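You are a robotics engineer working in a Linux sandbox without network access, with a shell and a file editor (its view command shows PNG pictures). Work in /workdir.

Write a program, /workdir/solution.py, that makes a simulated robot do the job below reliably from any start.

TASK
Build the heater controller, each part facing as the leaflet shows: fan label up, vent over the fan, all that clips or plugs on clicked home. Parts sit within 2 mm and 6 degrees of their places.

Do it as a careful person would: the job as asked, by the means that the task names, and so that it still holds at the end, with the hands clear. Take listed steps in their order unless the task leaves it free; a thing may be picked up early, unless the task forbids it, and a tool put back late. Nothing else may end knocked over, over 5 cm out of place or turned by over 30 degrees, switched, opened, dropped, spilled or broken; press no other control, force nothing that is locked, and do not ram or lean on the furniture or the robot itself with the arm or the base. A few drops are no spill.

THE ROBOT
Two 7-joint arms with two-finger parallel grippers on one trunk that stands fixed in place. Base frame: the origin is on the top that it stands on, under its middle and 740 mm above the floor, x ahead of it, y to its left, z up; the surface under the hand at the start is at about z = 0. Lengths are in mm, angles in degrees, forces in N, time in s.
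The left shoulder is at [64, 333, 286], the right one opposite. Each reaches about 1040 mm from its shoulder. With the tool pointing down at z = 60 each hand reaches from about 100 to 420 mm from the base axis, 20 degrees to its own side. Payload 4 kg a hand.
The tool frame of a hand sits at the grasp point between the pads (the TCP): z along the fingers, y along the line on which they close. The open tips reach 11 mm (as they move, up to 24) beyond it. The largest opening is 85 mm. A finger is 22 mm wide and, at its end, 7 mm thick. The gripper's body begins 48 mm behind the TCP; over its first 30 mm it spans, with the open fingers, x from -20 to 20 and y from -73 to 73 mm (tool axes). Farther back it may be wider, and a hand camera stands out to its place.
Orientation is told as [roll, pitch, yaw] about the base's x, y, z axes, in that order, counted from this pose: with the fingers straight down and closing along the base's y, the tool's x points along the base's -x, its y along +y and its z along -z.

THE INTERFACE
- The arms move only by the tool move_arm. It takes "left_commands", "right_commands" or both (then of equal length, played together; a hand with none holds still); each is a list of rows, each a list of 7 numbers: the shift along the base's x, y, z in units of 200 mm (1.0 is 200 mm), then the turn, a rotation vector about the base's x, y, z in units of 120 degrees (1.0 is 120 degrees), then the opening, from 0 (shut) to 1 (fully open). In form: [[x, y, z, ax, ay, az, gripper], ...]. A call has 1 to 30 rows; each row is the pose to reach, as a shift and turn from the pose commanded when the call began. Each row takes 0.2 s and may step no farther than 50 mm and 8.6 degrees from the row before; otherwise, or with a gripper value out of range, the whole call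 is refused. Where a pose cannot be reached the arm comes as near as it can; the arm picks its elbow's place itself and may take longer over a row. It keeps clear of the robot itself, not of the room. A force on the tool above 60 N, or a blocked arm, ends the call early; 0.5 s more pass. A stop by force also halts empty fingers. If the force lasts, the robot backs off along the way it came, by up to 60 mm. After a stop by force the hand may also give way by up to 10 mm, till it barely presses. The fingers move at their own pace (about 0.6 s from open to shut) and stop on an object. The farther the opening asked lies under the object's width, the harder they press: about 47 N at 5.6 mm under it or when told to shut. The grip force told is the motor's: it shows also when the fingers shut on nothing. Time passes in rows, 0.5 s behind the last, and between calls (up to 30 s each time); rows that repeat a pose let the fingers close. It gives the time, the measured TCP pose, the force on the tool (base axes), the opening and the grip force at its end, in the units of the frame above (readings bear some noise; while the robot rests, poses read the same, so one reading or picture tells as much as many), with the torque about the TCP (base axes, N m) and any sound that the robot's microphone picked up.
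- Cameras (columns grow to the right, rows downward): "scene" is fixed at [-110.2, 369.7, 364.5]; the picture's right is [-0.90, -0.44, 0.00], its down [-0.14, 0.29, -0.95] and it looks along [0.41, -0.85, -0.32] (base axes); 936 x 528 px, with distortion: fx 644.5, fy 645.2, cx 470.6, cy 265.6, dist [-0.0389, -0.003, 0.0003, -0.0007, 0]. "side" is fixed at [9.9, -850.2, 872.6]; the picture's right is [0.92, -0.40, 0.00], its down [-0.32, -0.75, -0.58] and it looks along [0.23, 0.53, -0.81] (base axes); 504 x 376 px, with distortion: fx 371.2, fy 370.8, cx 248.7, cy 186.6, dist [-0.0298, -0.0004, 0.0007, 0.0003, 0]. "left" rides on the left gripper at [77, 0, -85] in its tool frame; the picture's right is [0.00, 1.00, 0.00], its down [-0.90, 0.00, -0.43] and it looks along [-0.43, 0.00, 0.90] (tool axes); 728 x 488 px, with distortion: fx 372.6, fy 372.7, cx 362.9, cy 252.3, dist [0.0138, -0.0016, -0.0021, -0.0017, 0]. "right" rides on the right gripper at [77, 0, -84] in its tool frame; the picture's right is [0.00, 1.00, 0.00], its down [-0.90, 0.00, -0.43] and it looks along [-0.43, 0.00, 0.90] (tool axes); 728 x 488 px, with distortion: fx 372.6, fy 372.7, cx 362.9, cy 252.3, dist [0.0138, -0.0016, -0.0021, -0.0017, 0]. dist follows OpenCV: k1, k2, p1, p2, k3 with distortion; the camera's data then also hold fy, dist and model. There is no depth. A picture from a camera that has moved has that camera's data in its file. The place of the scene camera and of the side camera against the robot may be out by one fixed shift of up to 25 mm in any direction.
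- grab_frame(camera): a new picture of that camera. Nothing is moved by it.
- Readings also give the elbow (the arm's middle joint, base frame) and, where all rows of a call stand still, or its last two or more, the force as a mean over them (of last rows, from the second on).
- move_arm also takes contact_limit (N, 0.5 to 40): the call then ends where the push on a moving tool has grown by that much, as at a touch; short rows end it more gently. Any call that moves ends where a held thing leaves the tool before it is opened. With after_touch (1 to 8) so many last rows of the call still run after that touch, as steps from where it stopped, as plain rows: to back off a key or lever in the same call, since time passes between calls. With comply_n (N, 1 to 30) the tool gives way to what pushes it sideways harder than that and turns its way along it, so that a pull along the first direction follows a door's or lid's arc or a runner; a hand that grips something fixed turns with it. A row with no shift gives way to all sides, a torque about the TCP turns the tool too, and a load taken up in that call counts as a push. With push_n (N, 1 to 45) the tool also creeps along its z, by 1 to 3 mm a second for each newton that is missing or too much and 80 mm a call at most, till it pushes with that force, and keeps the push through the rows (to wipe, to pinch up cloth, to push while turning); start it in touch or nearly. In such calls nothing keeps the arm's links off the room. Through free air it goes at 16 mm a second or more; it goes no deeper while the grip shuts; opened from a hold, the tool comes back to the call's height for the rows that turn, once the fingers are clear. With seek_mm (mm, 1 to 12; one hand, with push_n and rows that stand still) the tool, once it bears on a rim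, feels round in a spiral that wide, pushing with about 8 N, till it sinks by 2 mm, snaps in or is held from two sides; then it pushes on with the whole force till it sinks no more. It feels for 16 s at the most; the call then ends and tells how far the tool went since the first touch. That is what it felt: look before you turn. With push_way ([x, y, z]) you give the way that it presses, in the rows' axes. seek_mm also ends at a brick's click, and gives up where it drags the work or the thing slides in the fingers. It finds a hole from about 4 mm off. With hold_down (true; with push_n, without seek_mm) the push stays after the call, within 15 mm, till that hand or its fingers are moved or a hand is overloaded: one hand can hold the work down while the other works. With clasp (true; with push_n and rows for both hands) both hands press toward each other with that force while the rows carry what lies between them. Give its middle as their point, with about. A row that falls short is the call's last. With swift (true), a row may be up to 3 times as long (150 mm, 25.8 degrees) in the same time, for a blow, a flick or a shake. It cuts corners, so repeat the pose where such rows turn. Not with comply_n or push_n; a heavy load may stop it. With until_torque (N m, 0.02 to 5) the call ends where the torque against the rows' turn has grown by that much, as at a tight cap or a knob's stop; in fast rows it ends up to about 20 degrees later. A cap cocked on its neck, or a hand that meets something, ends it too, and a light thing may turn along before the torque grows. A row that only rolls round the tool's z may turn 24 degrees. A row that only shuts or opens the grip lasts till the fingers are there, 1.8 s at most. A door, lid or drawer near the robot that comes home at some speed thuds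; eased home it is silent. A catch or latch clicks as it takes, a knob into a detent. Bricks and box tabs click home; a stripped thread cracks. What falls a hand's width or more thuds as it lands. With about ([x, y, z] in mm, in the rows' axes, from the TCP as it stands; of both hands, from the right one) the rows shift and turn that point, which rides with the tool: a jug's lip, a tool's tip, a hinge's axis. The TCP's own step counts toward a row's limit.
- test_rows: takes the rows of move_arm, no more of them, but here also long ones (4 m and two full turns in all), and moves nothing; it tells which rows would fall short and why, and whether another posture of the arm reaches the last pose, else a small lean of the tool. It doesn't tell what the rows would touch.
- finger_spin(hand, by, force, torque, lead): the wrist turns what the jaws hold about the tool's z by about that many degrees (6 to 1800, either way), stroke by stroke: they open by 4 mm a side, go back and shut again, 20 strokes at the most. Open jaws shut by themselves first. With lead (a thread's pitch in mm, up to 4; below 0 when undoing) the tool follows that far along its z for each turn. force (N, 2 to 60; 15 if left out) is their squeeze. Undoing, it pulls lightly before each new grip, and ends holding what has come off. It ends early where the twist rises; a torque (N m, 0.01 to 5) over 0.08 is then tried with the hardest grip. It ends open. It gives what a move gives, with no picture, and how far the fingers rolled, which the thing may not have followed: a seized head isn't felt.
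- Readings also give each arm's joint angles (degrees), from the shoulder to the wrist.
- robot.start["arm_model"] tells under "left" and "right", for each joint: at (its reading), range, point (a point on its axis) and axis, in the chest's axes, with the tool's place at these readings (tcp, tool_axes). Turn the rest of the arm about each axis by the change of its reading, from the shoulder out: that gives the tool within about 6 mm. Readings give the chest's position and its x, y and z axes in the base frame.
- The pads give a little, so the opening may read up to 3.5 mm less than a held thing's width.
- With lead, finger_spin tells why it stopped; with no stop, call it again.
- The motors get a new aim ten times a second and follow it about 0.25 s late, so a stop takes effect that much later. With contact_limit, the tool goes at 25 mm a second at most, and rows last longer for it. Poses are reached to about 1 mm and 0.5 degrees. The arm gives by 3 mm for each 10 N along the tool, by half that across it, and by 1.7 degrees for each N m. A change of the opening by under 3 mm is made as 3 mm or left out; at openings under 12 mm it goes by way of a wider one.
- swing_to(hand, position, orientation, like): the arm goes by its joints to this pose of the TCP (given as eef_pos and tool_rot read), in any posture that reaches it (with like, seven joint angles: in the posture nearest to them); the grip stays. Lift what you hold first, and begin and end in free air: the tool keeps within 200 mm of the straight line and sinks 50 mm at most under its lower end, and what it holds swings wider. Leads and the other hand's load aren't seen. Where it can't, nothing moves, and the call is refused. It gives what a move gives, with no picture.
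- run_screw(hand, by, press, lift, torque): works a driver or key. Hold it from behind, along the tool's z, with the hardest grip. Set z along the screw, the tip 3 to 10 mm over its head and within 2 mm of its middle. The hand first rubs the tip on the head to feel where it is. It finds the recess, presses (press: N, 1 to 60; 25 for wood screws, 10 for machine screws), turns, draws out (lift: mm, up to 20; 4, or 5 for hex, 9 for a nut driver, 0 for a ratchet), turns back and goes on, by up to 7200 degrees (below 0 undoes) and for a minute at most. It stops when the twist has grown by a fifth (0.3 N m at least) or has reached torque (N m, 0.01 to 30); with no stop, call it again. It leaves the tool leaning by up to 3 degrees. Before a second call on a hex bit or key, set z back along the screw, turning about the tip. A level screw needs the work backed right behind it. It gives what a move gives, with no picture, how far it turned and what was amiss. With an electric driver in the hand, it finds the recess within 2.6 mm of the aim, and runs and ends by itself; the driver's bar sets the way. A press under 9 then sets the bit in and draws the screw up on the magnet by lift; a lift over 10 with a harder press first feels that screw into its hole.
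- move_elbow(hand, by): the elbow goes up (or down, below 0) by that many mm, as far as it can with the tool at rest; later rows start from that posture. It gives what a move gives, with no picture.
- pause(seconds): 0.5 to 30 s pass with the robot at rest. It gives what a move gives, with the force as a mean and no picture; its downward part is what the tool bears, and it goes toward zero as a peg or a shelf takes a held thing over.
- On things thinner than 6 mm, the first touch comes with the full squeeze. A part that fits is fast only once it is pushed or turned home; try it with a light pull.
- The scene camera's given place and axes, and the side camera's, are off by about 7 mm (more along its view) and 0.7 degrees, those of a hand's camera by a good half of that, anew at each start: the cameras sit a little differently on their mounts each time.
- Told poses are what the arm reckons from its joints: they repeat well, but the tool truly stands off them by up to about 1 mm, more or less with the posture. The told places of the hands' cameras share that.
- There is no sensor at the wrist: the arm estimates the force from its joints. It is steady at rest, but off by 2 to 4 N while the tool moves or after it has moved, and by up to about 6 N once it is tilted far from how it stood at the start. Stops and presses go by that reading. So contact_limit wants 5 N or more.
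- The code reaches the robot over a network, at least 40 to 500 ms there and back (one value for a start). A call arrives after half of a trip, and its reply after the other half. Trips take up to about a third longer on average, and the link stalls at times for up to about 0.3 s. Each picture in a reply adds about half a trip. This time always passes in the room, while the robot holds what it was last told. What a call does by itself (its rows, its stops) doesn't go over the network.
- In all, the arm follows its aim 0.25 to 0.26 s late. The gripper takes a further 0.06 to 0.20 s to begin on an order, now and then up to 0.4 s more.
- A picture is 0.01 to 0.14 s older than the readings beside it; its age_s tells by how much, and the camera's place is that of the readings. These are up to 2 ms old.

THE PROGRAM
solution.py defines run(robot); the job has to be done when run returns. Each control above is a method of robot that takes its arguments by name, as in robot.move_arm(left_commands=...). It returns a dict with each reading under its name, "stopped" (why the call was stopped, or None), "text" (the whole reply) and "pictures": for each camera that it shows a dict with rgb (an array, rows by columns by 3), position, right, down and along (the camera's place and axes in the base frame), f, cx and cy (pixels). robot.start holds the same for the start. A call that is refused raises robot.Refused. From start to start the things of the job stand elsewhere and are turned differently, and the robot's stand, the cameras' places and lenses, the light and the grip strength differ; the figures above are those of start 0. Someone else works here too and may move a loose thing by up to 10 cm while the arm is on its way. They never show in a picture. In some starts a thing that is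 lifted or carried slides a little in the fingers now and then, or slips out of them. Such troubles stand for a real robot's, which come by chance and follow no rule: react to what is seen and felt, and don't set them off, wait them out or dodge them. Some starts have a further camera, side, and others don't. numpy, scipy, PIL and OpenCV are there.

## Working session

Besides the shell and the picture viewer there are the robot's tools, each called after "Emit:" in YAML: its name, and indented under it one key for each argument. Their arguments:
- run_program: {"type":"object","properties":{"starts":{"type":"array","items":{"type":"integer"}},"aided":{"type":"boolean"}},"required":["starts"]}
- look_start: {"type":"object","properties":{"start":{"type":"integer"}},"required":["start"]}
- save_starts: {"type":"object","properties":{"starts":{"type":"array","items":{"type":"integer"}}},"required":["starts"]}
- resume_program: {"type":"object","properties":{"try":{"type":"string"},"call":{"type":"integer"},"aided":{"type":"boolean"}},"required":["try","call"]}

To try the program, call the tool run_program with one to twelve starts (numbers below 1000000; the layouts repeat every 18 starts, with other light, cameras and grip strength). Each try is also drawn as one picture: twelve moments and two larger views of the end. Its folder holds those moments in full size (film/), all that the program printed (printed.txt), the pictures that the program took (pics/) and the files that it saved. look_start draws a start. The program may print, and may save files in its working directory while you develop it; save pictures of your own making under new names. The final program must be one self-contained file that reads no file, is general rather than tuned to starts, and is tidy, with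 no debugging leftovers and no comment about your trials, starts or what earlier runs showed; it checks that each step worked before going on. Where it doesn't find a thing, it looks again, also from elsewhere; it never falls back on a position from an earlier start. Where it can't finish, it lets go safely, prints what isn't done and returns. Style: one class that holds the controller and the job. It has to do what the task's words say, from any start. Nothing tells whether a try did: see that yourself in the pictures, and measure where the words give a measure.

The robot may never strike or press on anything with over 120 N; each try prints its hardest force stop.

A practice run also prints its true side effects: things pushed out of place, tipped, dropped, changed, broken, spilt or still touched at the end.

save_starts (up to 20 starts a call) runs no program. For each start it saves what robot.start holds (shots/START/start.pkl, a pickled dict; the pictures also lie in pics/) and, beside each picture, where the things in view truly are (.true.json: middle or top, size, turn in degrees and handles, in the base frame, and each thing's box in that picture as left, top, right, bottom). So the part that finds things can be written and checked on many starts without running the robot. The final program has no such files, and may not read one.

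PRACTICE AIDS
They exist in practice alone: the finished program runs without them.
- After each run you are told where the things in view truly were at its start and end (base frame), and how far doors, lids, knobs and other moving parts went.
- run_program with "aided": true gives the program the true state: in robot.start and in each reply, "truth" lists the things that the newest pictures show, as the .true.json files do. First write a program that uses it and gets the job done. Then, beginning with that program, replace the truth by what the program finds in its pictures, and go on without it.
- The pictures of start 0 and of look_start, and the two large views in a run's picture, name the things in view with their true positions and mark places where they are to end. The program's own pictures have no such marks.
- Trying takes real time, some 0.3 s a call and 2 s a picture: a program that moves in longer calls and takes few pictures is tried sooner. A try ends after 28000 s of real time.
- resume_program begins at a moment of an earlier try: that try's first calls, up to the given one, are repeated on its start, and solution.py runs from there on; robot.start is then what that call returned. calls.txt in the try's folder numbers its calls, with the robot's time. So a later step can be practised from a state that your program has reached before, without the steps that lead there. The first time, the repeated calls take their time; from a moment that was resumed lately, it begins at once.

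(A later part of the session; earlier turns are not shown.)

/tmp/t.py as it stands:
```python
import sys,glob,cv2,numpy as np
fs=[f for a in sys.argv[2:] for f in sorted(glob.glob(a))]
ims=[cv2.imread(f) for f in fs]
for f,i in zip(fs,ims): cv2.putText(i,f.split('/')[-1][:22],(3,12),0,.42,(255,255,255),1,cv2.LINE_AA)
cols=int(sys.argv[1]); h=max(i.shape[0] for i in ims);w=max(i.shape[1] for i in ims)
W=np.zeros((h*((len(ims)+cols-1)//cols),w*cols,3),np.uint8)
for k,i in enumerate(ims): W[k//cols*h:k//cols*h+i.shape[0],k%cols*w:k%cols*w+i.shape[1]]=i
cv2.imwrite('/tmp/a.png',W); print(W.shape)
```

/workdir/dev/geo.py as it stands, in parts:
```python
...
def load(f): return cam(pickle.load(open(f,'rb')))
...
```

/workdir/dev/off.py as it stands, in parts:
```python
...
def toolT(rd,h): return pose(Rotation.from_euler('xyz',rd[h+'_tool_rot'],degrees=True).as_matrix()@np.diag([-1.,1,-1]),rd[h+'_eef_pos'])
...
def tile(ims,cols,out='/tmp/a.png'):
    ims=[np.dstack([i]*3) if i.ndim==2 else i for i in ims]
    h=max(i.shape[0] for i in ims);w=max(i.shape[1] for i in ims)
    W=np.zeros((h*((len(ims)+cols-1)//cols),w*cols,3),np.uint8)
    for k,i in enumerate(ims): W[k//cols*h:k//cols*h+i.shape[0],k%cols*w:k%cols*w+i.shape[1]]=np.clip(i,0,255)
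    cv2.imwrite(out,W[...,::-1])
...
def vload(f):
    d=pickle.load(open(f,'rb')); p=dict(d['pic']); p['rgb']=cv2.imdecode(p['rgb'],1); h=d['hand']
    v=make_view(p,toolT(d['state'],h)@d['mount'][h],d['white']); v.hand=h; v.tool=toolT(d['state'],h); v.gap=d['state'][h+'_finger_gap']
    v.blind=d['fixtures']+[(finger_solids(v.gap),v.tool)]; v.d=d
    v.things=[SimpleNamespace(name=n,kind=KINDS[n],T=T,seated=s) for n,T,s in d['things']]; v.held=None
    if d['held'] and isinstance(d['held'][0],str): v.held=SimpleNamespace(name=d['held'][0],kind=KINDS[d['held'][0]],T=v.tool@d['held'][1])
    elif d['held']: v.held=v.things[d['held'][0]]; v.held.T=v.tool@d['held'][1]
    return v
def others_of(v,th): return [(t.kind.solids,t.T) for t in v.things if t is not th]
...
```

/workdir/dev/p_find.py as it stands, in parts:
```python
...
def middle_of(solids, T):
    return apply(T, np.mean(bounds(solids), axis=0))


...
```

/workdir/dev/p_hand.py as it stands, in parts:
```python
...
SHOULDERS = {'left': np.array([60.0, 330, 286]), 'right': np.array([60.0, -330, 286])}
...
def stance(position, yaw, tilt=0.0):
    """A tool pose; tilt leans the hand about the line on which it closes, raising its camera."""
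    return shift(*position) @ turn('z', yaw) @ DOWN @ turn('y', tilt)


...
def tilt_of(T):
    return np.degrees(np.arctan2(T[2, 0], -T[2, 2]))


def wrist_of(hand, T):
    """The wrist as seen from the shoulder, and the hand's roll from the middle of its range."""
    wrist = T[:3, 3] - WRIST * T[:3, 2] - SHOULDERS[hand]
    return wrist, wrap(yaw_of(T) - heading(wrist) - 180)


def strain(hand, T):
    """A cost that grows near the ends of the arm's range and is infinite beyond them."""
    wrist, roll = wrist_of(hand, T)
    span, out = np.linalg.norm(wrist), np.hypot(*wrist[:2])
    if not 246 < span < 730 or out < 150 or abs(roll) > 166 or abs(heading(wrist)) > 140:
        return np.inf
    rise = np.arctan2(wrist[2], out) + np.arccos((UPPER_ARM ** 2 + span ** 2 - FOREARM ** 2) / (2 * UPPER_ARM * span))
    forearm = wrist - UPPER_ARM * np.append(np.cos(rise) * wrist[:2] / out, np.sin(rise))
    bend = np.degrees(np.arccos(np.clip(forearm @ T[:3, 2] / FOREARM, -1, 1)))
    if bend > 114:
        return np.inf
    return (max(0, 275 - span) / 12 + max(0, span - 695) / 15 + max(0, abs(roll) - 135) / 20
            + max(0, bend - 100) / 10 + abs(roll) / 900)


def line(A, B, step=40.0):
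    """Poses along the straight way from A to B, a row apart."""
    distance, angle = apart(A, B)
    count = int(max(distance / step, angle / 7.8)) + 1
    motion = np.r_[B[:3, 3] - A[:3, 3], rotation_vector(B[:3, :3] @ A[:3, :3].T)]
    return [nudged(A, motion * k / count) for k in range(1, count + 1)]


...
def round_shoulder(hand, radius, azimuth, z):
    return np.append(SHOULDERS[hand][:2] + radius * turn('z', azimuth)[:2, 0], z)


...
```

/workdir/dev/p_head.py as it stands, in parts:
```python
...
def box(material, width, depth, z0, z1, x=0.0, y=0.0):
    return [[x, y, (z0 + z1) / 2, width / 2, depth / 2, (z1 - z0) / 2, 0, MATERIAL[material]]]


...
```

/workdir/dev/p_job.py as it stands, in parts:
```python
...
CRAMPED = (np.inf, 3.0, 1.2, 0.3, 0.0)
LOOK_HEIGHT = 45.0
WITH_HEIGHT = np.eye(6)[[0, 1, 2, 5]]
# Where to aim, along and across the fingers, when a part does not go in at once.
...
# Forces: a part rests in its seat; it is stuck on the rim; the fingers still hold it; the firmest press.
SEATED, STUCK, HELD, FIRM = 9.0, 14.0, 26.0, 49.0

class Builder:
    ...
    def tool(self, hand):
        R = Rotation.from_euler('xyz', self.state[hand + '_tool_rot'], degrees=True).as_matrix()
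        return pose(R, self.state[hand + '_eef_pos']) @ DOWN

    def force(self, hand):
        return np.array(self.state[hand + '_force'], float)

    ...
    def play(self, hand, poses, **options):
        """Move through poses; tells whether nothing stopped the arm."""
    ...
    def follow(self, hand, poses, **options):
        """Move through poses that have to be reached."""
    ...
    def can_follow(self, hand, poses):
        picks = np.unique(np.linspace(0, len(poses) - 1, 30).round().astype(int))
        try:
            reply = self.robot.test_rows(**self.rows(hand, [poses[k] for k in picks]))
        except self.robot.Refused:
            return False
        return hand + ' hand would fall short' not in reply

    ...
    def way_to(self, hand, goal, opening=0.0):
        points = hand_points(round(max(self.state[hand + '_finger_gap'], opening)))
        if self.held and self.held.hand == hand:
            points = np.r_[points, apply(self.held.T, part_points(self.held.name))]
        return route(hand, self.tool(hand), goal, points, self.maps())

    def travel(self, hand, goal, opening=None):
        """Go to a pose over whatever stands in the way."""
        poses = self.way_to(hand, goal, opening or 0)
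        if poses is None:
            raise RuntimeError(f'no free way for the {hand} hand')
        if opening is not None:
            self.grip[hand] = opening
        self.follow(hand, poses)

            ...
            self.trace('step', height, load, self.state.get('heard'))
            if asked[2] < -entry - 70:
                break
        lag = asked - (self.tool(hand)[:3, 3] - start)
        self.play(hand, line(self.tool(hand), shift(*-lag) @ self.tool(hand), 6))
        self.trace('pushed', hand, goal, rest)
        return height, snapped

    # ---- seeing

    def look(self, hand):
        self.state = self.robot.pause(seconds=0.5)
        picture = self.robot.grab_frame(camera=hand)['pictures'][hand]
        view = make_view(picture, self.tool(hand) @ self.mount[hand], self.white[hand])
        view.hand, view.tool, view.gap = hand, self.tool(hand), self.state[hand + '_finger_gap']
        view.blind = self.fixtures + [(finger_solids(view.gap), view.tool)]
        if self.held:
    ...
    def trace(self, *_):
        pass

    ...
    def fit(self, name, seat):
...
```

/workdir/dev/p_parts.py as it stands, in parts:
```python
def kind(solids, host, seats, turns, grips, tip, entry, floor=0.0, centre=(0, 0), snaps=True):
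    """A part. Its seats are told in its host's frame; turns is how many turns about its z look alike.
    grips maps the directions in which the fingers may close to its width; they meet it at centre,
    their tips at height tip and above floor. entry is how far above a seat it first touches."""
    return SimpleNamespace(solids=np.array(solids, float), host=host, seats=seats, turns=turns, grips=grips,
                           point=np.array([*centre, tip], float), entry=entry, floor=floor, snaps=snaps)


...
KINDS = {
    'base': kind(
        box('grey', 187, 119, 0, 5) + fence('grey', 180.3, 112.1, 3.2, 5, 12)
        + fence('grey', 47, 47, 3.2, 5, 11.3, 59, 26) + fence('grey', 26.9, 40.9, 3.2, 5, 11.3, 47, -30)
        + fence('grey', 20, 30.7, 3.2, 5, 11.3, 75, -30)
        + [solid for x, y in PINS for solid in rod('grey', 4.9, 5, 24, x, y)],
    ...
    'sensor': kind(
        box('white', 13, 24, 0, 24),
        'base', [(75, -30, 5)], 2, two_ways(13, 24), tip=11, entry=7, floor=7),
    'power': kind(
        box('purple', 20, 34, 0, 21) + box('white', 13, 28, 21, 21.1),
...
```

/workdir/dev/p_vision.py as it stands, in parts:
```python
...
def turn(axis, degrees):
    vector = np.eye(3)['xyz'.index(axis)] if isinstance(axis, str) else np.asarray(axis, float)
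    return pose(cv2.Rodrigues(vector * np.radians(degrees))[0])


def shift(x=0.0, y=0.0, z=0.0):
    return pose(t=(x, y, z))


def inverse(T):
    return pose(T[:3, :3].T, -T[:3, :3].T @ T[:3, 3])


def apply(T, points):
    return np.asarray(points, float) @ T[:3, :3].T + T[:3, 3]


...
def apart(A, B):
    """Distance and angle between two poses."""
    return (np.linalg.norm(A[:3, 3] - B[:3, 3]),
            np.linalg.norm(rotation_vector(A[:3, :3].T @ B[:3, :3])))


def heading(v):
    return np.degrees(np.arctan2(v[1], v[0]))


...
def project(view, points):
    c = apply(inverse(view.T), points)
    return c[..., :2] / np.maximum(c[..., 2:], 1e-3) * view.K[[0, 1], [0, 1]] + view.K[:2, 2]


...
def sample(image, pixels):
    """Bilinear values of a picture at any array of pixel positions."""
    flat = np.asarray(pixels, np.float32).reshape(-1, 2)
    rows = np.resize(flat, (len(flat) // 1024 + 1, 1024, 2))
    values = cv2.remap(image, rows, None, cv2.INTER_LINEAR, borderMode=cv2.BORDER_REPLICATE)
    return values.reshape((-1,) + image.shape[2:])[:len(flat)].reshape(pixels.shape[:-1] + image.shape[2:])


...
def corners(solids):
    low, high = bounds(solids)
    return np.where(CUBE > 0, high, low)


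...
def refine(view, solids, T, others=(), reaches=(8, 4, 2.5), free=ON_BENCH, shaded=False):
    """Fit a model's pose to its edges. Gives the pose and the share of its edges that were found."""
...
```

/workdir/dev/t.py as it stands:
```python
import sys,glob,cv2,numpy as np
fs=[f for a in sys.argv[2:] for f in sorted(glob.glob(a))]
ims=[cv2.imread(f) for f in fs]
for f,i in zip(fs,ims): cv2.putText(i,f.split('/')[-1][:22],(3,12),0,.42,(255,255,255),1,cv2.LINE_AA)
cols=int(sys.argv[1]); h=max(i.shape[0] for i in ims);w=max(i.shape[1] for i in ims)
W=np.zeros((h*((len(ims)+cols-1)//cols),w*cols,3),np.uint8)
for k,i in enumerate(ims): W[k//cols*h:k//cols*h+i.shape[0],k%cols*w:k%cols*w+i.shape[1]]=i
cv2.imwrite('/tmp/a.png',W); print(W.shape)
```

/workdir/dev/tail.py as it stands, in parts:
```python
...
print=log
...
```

```bash
cd /workdir && python3 dev/t.py 3 'runs/002_start0/leaf[0-8].png' && python3 -c "
import cv2
i=cv2.imread('/tmp/a.png'); cv2.imwrite('/tmp/a.png',cv2.resize(i,None,fx=.45,fy=.45,interpolation=cv2.INTER_AREA))"
```

```text
(1464, 2184, 3)
```

View /tmp/a.png

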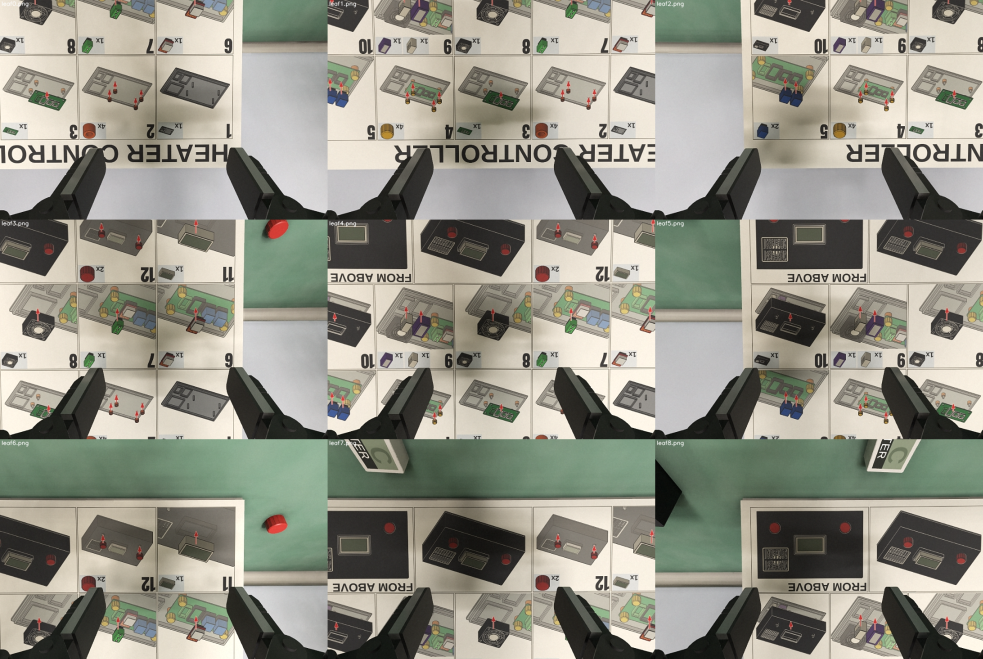

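```bash
cd /workdir && python3 - <<'E'
import cv2,numpy as np
a=cv2.imread('runs/002_start0/leaf4.png'); b=cv2.imread('runs/002_start0/leaf2.png'); c=cv2.imread('runs/002_start0/leaf3.png'); d=cv2.imread('runs/002_start0/leaf8.png')
f=lambda i:cv2.resize(cv2.rotate(i,cv2.ROTATE_180),(640,560),interpolation=cv2.INTER_CUBIC)
W=np.vstack([np.hstack([f(a[140:325,100:310]),f(b[120:300,130:335])]),np.hstack([f(c[140:325,150:360]),f(d[110:330,130:380])])])
cv2.imwrite('/tmp/a.png',W)
E
```

```text
(no output)
```

View /tmp/a.png

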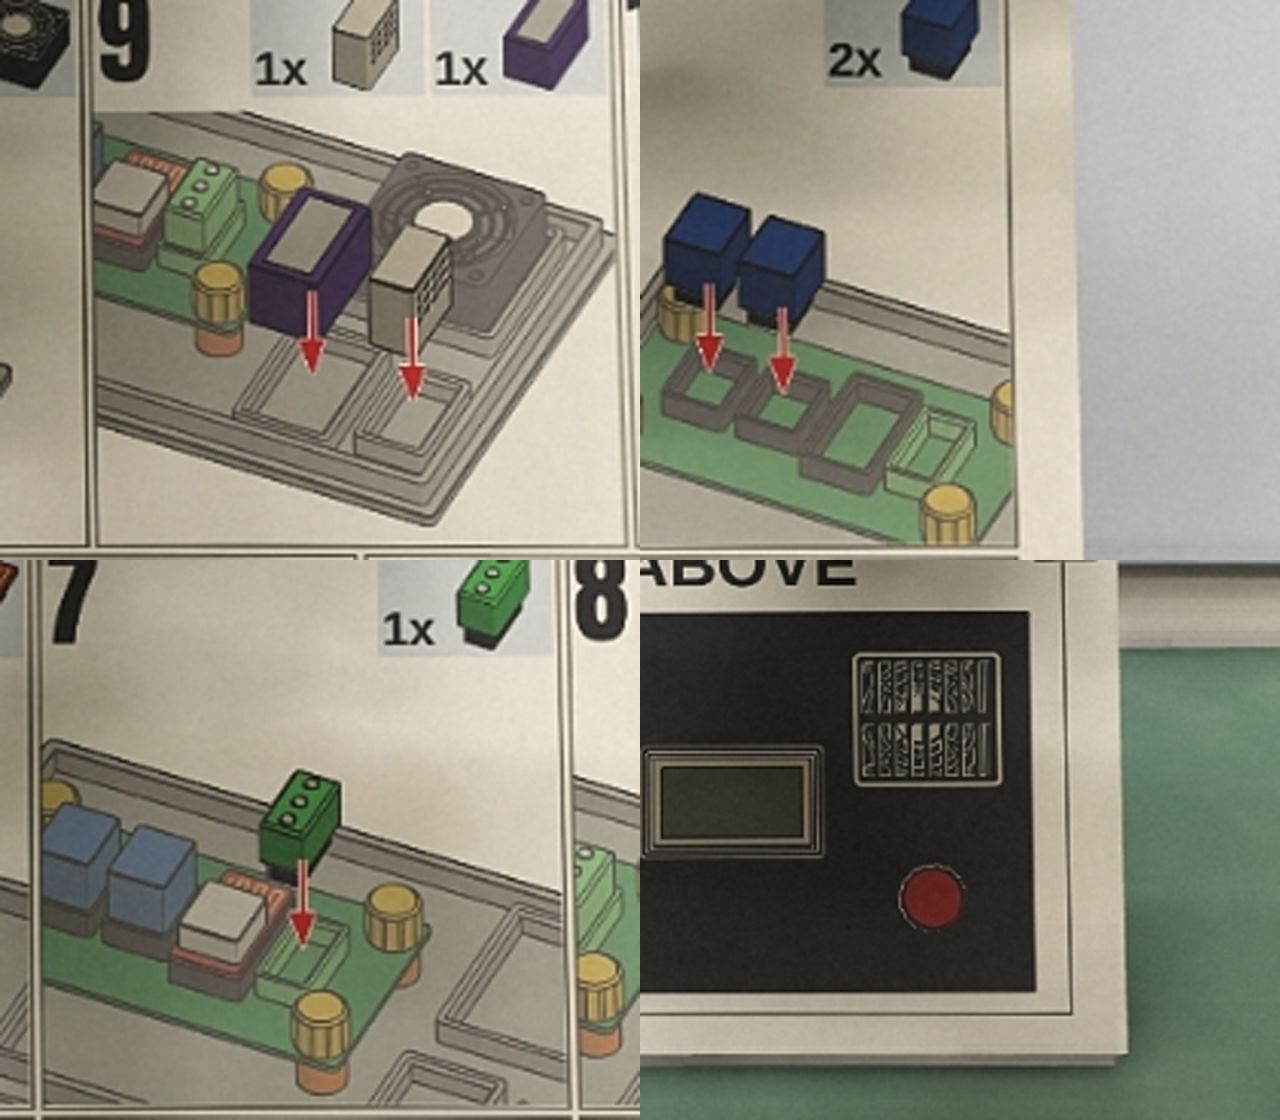

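```bash
cd /workdir && cat >> dev/p_find.py <<'E'


def fit_in_hand(view, solids, T, others):
    """Where a held part shows between the fingers, if it is taken to have slid across them only."""
    view = SimpleNamespace(**{**vars(view), 'blind': view.blind[:-1]})
    free = np.c_[view.tool[:3, :2].T, np.zeros((2, 3))]
    fits = [refine(view, solids, shift(*(slide * view.tool[:3, 0])) @ T, others, (5, 2.5, 2), free, True)
            for slide in (0, -3, 3, -6, 6)]
    return max(fits, key=lambda fit: fit[1] + 0.08 * (apart(fit[0], T)[0] < 2))
E
cat > dev/e6.py <<'E'
exec(open('dev/off.py').read())
import collections
rows=collections.defaultdict(list)
for f in sorted(glob.glob('runs/010_*/v0[0-6]*.pkl')):
    v=vload(f)
    if not v.held or abs(tilt_of(v.tool))>33 or v.tool[2,3]>100: continue
    v.blind.append(None); R=v.tool[:3,:3]; sc=others_of(v,None); out=[]
    t=time.time()
    for dz in (0,-3,-5):
        T0=shift(z=-dz)@v.held.T
        T,q=fit_in_hand(v,v.held.kind.solids,T0,sc); d=R.T@(T[:3,3]-T0[:3,3]); out.append(f'{d[0]:5.1f} {d[1]:4.1f} q{q:.2f}')
    rows[v.held.name].append(f'{f[14:-4]:8s} tilt{tilt_of(v.tool):4.0f} | '+' | '.join(out)+f' {(time.time()-t)/3:.1f}s')
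for n,r in rows.items(): print(n); print('\n'.join(r[:14]))
E
python3 dev/e6.py
```

```text
spacer
0/v010   tilt  -0 |  -1.1 -0.1 q0.64 |   0.9 -0.1 q0.45 |   2.2 -0.1 q0.41 0.2s
0/v013   tilt   0 |  -0.2  0.1 q0.59 |   2.4 -0.1 q0.46 |   4.1 -0.3 q0.42 0.2s
0/v014   tilt   1 |  -0.2  0.1 q0.51 |   2.3 -0.1 q0.44 |   4.0  0.0 q0.41 0.2s
0/v017   tilt  18 |  -0.0  0.1 q0.66 |   1.2 -0.2 q0.57 |   2.5 -0.3 q0.47 0.2s
0/v018   tilt  18 |   0.0 -0.0 q0.70 |   1.2 -0.2 q0.59 |   2.5 -0.3 q0.46 0.2s
0/v021   tilt  18 |  -0.0 -0.0 q0.68 |   1.0 -0.1 q0.55 |   2.5 -0.1 q0.48 0.2s
1/v010   tilt   0 |  -0.9  0.0 q0.46 |   0.9  0.1 q0.39 |   2.2  0.0 q0.36 0.2s
1/v013   tilt  -0 |  -0.7 -0.0 q0.51 |   1.6 -0.1 q0.41 |   1.7  0.0 q0.36 0.2s
1/v016   tilt  -6 |  -0.8 -0.3 q0.56 |   1.3 -0.0 q0.50 |   2.8 -0.0 q0.50 0.2s
1/v019   tilt -18 |  -1.2  0.0 q0.67 |   1.4  0.0 q0.55 |   3.8  0.2 q0.49 0.2s
3/v010   tilt  -0 |  -0.7  0.1 q0.60 |   1.2  0.2 q0.44 |   2.5 -0.2 q0.41 0.1s
3/v013   tilt   0 |  -0.5 -0.3 q0.64 |   1.5  0.6 q0.47 |   2.6  0.1 q0.39 0.2s
8/v010   tilt   0 |  -0.4  0.5 q0.48 |   1.4 -0.0 q0.46 |   2.7  0.0 q0.42 0.2s
8/v013   tilt  -0 |  -0.9 -0.0 q0.59 |   1.4  0.6 q0.45 |   2.3  0.0 q0.39 0.2s
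board
0/v024   tilt  -1 |  -0.2 -0.0 q0.53 |   0.7  0.4 q0.23 |   0.7  0.4 q0.19 0.4s
1/v022   tilt  -6 |   0.1 -0.1 q0.44 |   1.1  0.6 q0.19 |   1.1  0.6 q0.15 0.4s
8/v022   tilt  -0 |  -0.3  0.0 q0.51 |   1.1  0.6 q0.24 |   0.2  0.6 q0.10 0.4s
clip
0/v027   tilt   0 |  -1.1  0.0 q0.43 |   0.9 -0.0 q0.45 |   2.1 -0.1 q0.49 0.1s
0/v030   tilt   0 |   0.1 -0.0 q0.54 |   1.0  0.5 q0.35 |   2.4  0.2 q0.35 0.1s
0/v033   tilt  -0 |  -1.0 -0.0 q0.65 |   1.0 -0.0 q0.72 |   2.3 -0.0 q0.62 0.2s
0/v036   tilt -32 |  -1.3 -0.0 q0.65 |   2.1 -0.2 q0.60 |   4.4  0.5 q0.54 0.2s
1/v025   tilt  -0 |  -1.3 -0.0 q0.43 |   0.4 -0.0 q0.52 |   1.7  0.0 q0.55 0.2s
1/v028   tilt  -0 |  -0.0 -0.1 q0.38 |   0.7 -0.1 q0.35 |   1.9 -0.1 q0.32 0.2s
1/v031   tilt -12 |  -0.8 -0.3 q0.39 |   1.6 -0.3 q0.47 |   3.2 -0.2 q0.50 0.2s
1/v034   tilt -12 |  -1.6 -0.2 q0.50 |   1.1 -0.1 q0.57 |   2.8 -0.1 q0.57 0.2s
8/v025   tilt   0 |  -1.1 -0.0 q0.38 |   0.8  0.0 q0.41 |   2.1  0.0 q0.50 0.2s
8/v028   tilt  -0 |  -0.1  0.1 q0.40 |   0.7  0.1 q0.31 |   1.9  0.2 q0.36 0.2s
8/v031   tilt   0 |  -1.6 -0.4 q0.46 |   0.5 -0.1 q0.53 |   1.9 -0.1 q0.54 0.1s
8/v034   tilt  -0 |  -0.8  0.0 q0.40 |   1.1  0.1 q0.43 |   2.2  0.2 q0.48 0.2s
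relay
0/v039   tilt  -0 |   0.4 -0.0 q0.66 |   2.8  0.2 q0.47 |  -0.2  0.0 q0.37 0.1s
0/v043   tilt   0 |  -0.4 -0.1 q0.47 |   1.5 -0.5 q0.73 |   2.8 -0.5 q0.78 0.2s
0/v046   tilt -32 |  -0.0 -0.3 q0.44 |   3.9 -0.5 q0.36 |   0.5  0.1 q0.37 0.1s
0/v050   tilt   0 |  -0.2 -0.2 q0.73 |   1.8 -0.6 q0.67 |   3.3 -0.8 q0.62 0.2s
1/v039   tilt   0 |  -1.0  0.3 q0.66 |   0.7  0.4 q0.49 |   1.9  0.7 q0.43 0.2s
1/v042   tilt  -0 |  -0.0  0.1 q0.47 |   1.1 -0.4 q0.41 |   3.9  0.8 q0.39 0.1s
1/v046   tilt   0 |  -0.3  0.2 q0.54 |   0.0  0.1 q0.31 |   2.5  0.4 q0.32 0.2s
8/v039   tilt   0 |   0.0  0.4 q0.65 |   1.8  0.5 q0.44 |   3.0  0.7 q0.39 0.2s
8/v044   tilt   6 |   0.4 -0.1 q0.61 |   1.8  0.3 q0.39 |   2.8 -0.4 q0.47 0.2s
radio
0/v053   tilt   0 |  -0.5  0.0 q0.76 |  -3.9 -0.2 q0.54 |   2.5 -0.6 q0.53 0.3s
1/v049   tilt -25 |  -0.3 -0.0 q0.65 |   2.5 -0.6 q0.68 |   4.6 -1.0 q0.59 0.2s
8/v047   tilt   0 |  -0.3 -0.3 q0.54 |   1.7 -0.9 q0.55 |   2.7 -1.2 q0.47 0.2s
plug
1/v054   tilt  12 |   0.0 -0.1 q0.43 |   0.0 -0.2 q0.39 |   1.5 -0.5 q0.31 0.2s
8/v052   tilt  -0 |  -0.5  0.1 q0.38 |   1.3 -0.6 q0.37 |   2.5  0.6 q0.44 0.2s
fan
1/v057   tilt -12 |  -0.0 -0.0 q0.65 |   0.0  0.7 q0.30 |  -0.4  0.6 q0.16 0.2s
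8/v055   tilt   0 |  -0.8  0.0 q0.59 |   2.2  0.0 q0.44 |   4.2  0.1 q0.38 0.2s
sensor
1/v060   tilt -18 |   0.3 -0.6 q0.52 |   3.8 -0.4 q0.46 |   6.1 -0.2 q0.35 0.2s
1/v062   tilt -18 |   0.3  0.0 q0.48 |   1.7  0.1 q0.38 |   3.3  0.3 q0.37 0.1s
1/v064   tilt -18 |  -0.3 -0.3 q0.63 |   3.2  0.1 q0.47 |   5.5  0.2 q0.37 0.2s
1/v066   tilt -18 |  -0.3  0.1 q0.52 |   1.0  0.2 q0.38 |   2.6  0.4 q0.36 0.1s
1/v068   tilt -18 |  -0.1 -0.1 q0.47 |   3.4  0.1 q0.46 |   2.9  0.1 q0.30 0.1s
8/v058   tilt  -0 |  -0.5  0.1 q0.78 |   1.0  0.3 q0.36 |   5.1  0.7 q0.39 0.1s
8/v059   tilt  -0 |  -0.4  0.1 q0.77 |   1.0  0.3 q0.45 |  -0.0  0.0 q0.33 0.1s
8/v060   tilt  -0 |  -0.3  0.1 q0.73 |   1.8  0.3 q0.49 |   3.2  0.5 q0.39 0.1s
8/v062   tilt   0 |  -0.5  0.1 q0.67 |   1.0 -0.2 q0.41 |   3.2 -0.4 q0.38 0.1s
8/v064   tilt  -0 |  -0.9 -0.1 q0.58 |   1.4  0.3 q0.44 |   7.4 -0.6 q0.46 0.1s
8/v067   tilt  -0 |  -0.9 -0.2 q0.64 |   0.8  0.3 q0.41 |   2.0  0.5 q0.38 0.1s
8/v069   tilt   0 |  -0.8 -0.0 q0.52 |   0.9 -0.3 q0.40 |   4.6 -1.0 q0.37 0.2s
```

```bash
cd /workdir && python3 - <<'E'
exec(open('dev/off.py').read())
ims=[]
for f in sorted(glob.glob('runs/010_start[18]/v*.pkl')):
    d=pickle.load(open(f,'rb'))
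    th=[t for t in d['things'] if t[0]=='sensor']
    if not th: continue
    h=d['hand']; cam=toolT(d['state'],h)@d['mount'][h]; c=apply(inverse(cam),middle_of(KINDS['sensor'].solids,th[0][1]))
    e=apply(inverse(th[0][1]),cam[:3,3]); e/=np.linalg.norm(e)
    if c[2]<210 and c[2]>50 and abs(c[0]/c[2])<.85 and -.6<c[1]/c[2]<.3 and abs(e[0])>.4:
        v=vload(f); c=project(v,apply(th[0][1],corners(KINDS['sensor'].solids))); lo=np.maximum(c.min(0)-8,0).astype(int); hi=(c.max(0)+8).astype(int)
        # rectify the grille face
        s=np.sign(e[0]); y,z=np.meshgrid(np.linspace(-16,16,256),np.linspace(28,-4,256)); P=np.dstack([0*y+6.5*s,y*s,z])
        ims.append(sample(v.rgb,project(v,apply(th[0][1],P)))); print(f,e)
tile(ims[:10],5)
E
```

```text
runs/010_start8/v020.pkl [-0.69 -0.37  0.62]
runs/010_start8/v063.pkl [-0.43 -0.    0.9 ]
runs/010_start8/v068.pkl [-0.42 -0.    0.91]
runs/010_start8/v081.pkl [-0.43 -0.01  0.91]
runs/010_start8/v103.pkl [-0.43 -0.01  0.9 ]
```

View /tmp/a.png

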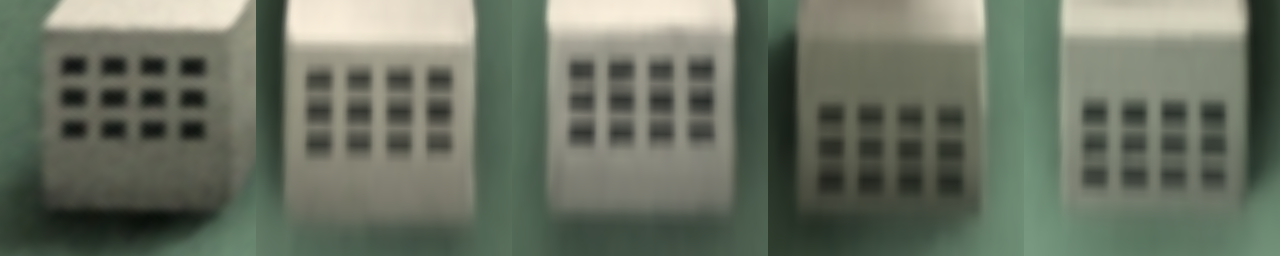

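```bash
cd /workdir && python3 - <<'E'
def sub(f,a,b,n=1):
    s=open(f).read(); assert s.count(a)==n,(f,a,s.count(a)); open(f,'w').write(s.replace(a,b))
P='dev/p_parts.py'; H='dev/p_hand.py'; J='dev/p_job.py'
sub(P,"""        box('white', 13, 24, 0, 24),
""","""        box('white', 13, 24, 0, 24)
        + [box('hole', 13.1, 3.2, z, z + 2, 0, y)[0] for y in (-7.5, -2.5, 2.5, 7.5) for z in (10, 14, 18)],
""")
sub(H,"""    if bend > 114:
        return np.inf
    return (max(0, 275 - span) / 12 + max(0, span - 695) / 15 + max(0, abs(roll) - 135) / 20
            + max(0, bend - 100) / 10 + abs(roll) / 900)""","""    # An upper arm that passes the vertical may come out of it twisted round.
    if bend > 114 or np.degrees(rise) > 87:
        return np.inf
    return (max(0, 275 - span) / 12 + max(0, span - 695) / 15 + max(0, abs(roll) - 135) / 20
            + max(0, bend - 100) / 10 + max(0, np.degrees(rise) - 76) / 5 + abs(roll) / 900)""")
sub(J,"LOOK_HEIGHT = 45.0\n","LOOK_HEIGHT, HOVER = 45.0, 38.0\n")
sub(J,"9.0, 14.0, 26.0, 49.0","9.0, 16.0, 26.0, 49.0")
s=open(J).read()
a=s.index("    def travel("); b=s.index("    # ---- seeing")
s=s[:a]+'''    def raise_elbow(self, hand):
        """Bring an elbow that has drifted aside back over the line from the shoulder to the wrist."""
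        aside = turn('z', heading(wrist_of(hand, self.tool(hand))[0]))[:3, 1]
        if abs(aside @ (self.state[hand + '_elbow'] - SHOULDERS[hand])) > 80:
            self.state = self.robot.move_elbow(hand=hand, by=150)

    def try_travel(self, hand, goal, opening=None):
        """Go to a pose over whatever stands in the way, if the arm can; tells whether it did."""
        poses = self.way_to(hand, goal, opening or 0)
        if not poses or not self.can_follow(hand, poses):
            return False
        if opening is not None:
            self.grip[hand] = opening
        self.follow(hand, poses)
        self.raise_elbow(hand)
        return True

    def travel(self, hand, goal, opening=None):
        if not self.try_travel(hand, goal, opening):
            raise RuntimeError(f'there is no free way for the {hand} hand')

    def park(self, hand):
        """Take an arm as far out of the other's way as the room allows."""
        roll = np.clip(wrist_of(hand, self.tool(hand))[1], -90, 90)
        for azimuth in () if hand in self.parked else (90, 65, 40, 15, -10, -25, -40, -55):
            azimuth *= 1 if hand == 'left' else -1
            if any(self.try_travel(hand, stance(round_shoulder(hand, radius, azimuth, z), azimuth + 180 + roll))
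                   for radius, z in ((380, 260), (320, 200))):
                break
        self.parked.add(hand)

    def push(self, hand, goal, entry, force):
        """Feel the way down to a pose, press till a snap or a force, and take the load off again.
        Gives the height that is left, whether it snapped, and whether it is stuck on the rim."""
        start, rest = self.tool(hand)[:3, 3], self.force(hand)
        asked, load, height = np.zeros(3), np.zeros(3), start[2] - goal[2, 3]
        touch, snapped, stuck = None, False, False
        while not snapped and height > -4 and load[2] < (STUCK if stuck else force) and asked[2] > -entry - 70:
            free = load[2] < 3 and 2 < height < entry - 2.5
            step = np.append(0.1 * load[:2] * (np.hypot(*load[:2]) > 3), -min(height + 1, 8) if free else -2.2)
            if not self.play(hand, [shift(*step) @ self.tool(hand)]):
                raise RuntimeError(f'the {hand} arm was stopped: {self.state["stopped"]}')
            asked += step
            load, height = self.force(hand) - rest, self.tool(hand)[2, 3] - goal[2, 3]
            touch = height if touch is None or load[2] < 3 else touch
            snapped = any(sound in str(self.state.get('heard')) for sound in ('snap', 'click'))
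            stuck = not snapped and height > entry - 1.8 and (touch - height < 3.2 or height > entry)
            self.trace('step', height, load, self.state.get('heard'))
        lag = asked - (self.tool(hand)[:3, 3] - start)
        self.play(hand, line(self.tool(hand), shift(*-lag) @ self.tool(hand), 6))
        self.trace('pushed', hand, goal, rest)
        return height, snapped, stuck

'''+s[b:]
open(J,'w').write(s)
E
grep -n "" dev/p_job.py | sed -n '128,150p'
```

```text
128:            if any(self.try_travel(hand, stance(round_shoulder(hand, radius, azimuth, z), azimuth + 180 + roll))
129:                   for radius, z in ((380, 260), (320, 200))):
130:                break
131:        self.parked.add(hand)
132:
133:    def push(self, hand, goal, entry, force):
134:        """Feel the way down to a pose, press till a snap or a force, and take the load off again.
135:        Gives the height that is left, whether it snapped, and whether it is stuck on the rim."""
136:        start, rest = self.tool(hand)[:3, 3], self.force(hand)
137:        asked, load, height = np.zeros(3), np.zeros(3), start[2] - goal[2, 3]
138:        touch, snapped, stuck = None, False, False
139:        while not snapped and height > -4 and load[2] < (STUCK if stuck else force) and asked[2] > -entry - 70:
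140:            free = load[2] < 3 and 2 < height < entry - 2.5
141:            step = np.append(0.1 * load[:2] * (np.hypot(*load[:2]) > 3), -min(height + 1, 8) if free else -2.2)
142:            if not self.play(hand, [shift(*step) @ self.tool(hand)]):
143:                raise RuntimeError(f'the {hand} arm was stopped: {self.state["stopped"]}')
144:            asked += step
145:            load, height = self.force(hand) - rest, self.tool(hand)[2, 3] - goal[2, 3]
146:            touch = height if touch is None or load[2] < 3 else touch
147:            snapped = any(sound in str(self.state.get('heard')) for sound in ('snap', 'click'))
148:            stuck = not snapped and height > entry - 1.8 and (touch - height < 3.2 or height > entry)
149:            self.trace('step', height, load, self.state.get('heard'))
150:        lag = asked - (self.tool(hand)[:3, 3] - start)
```

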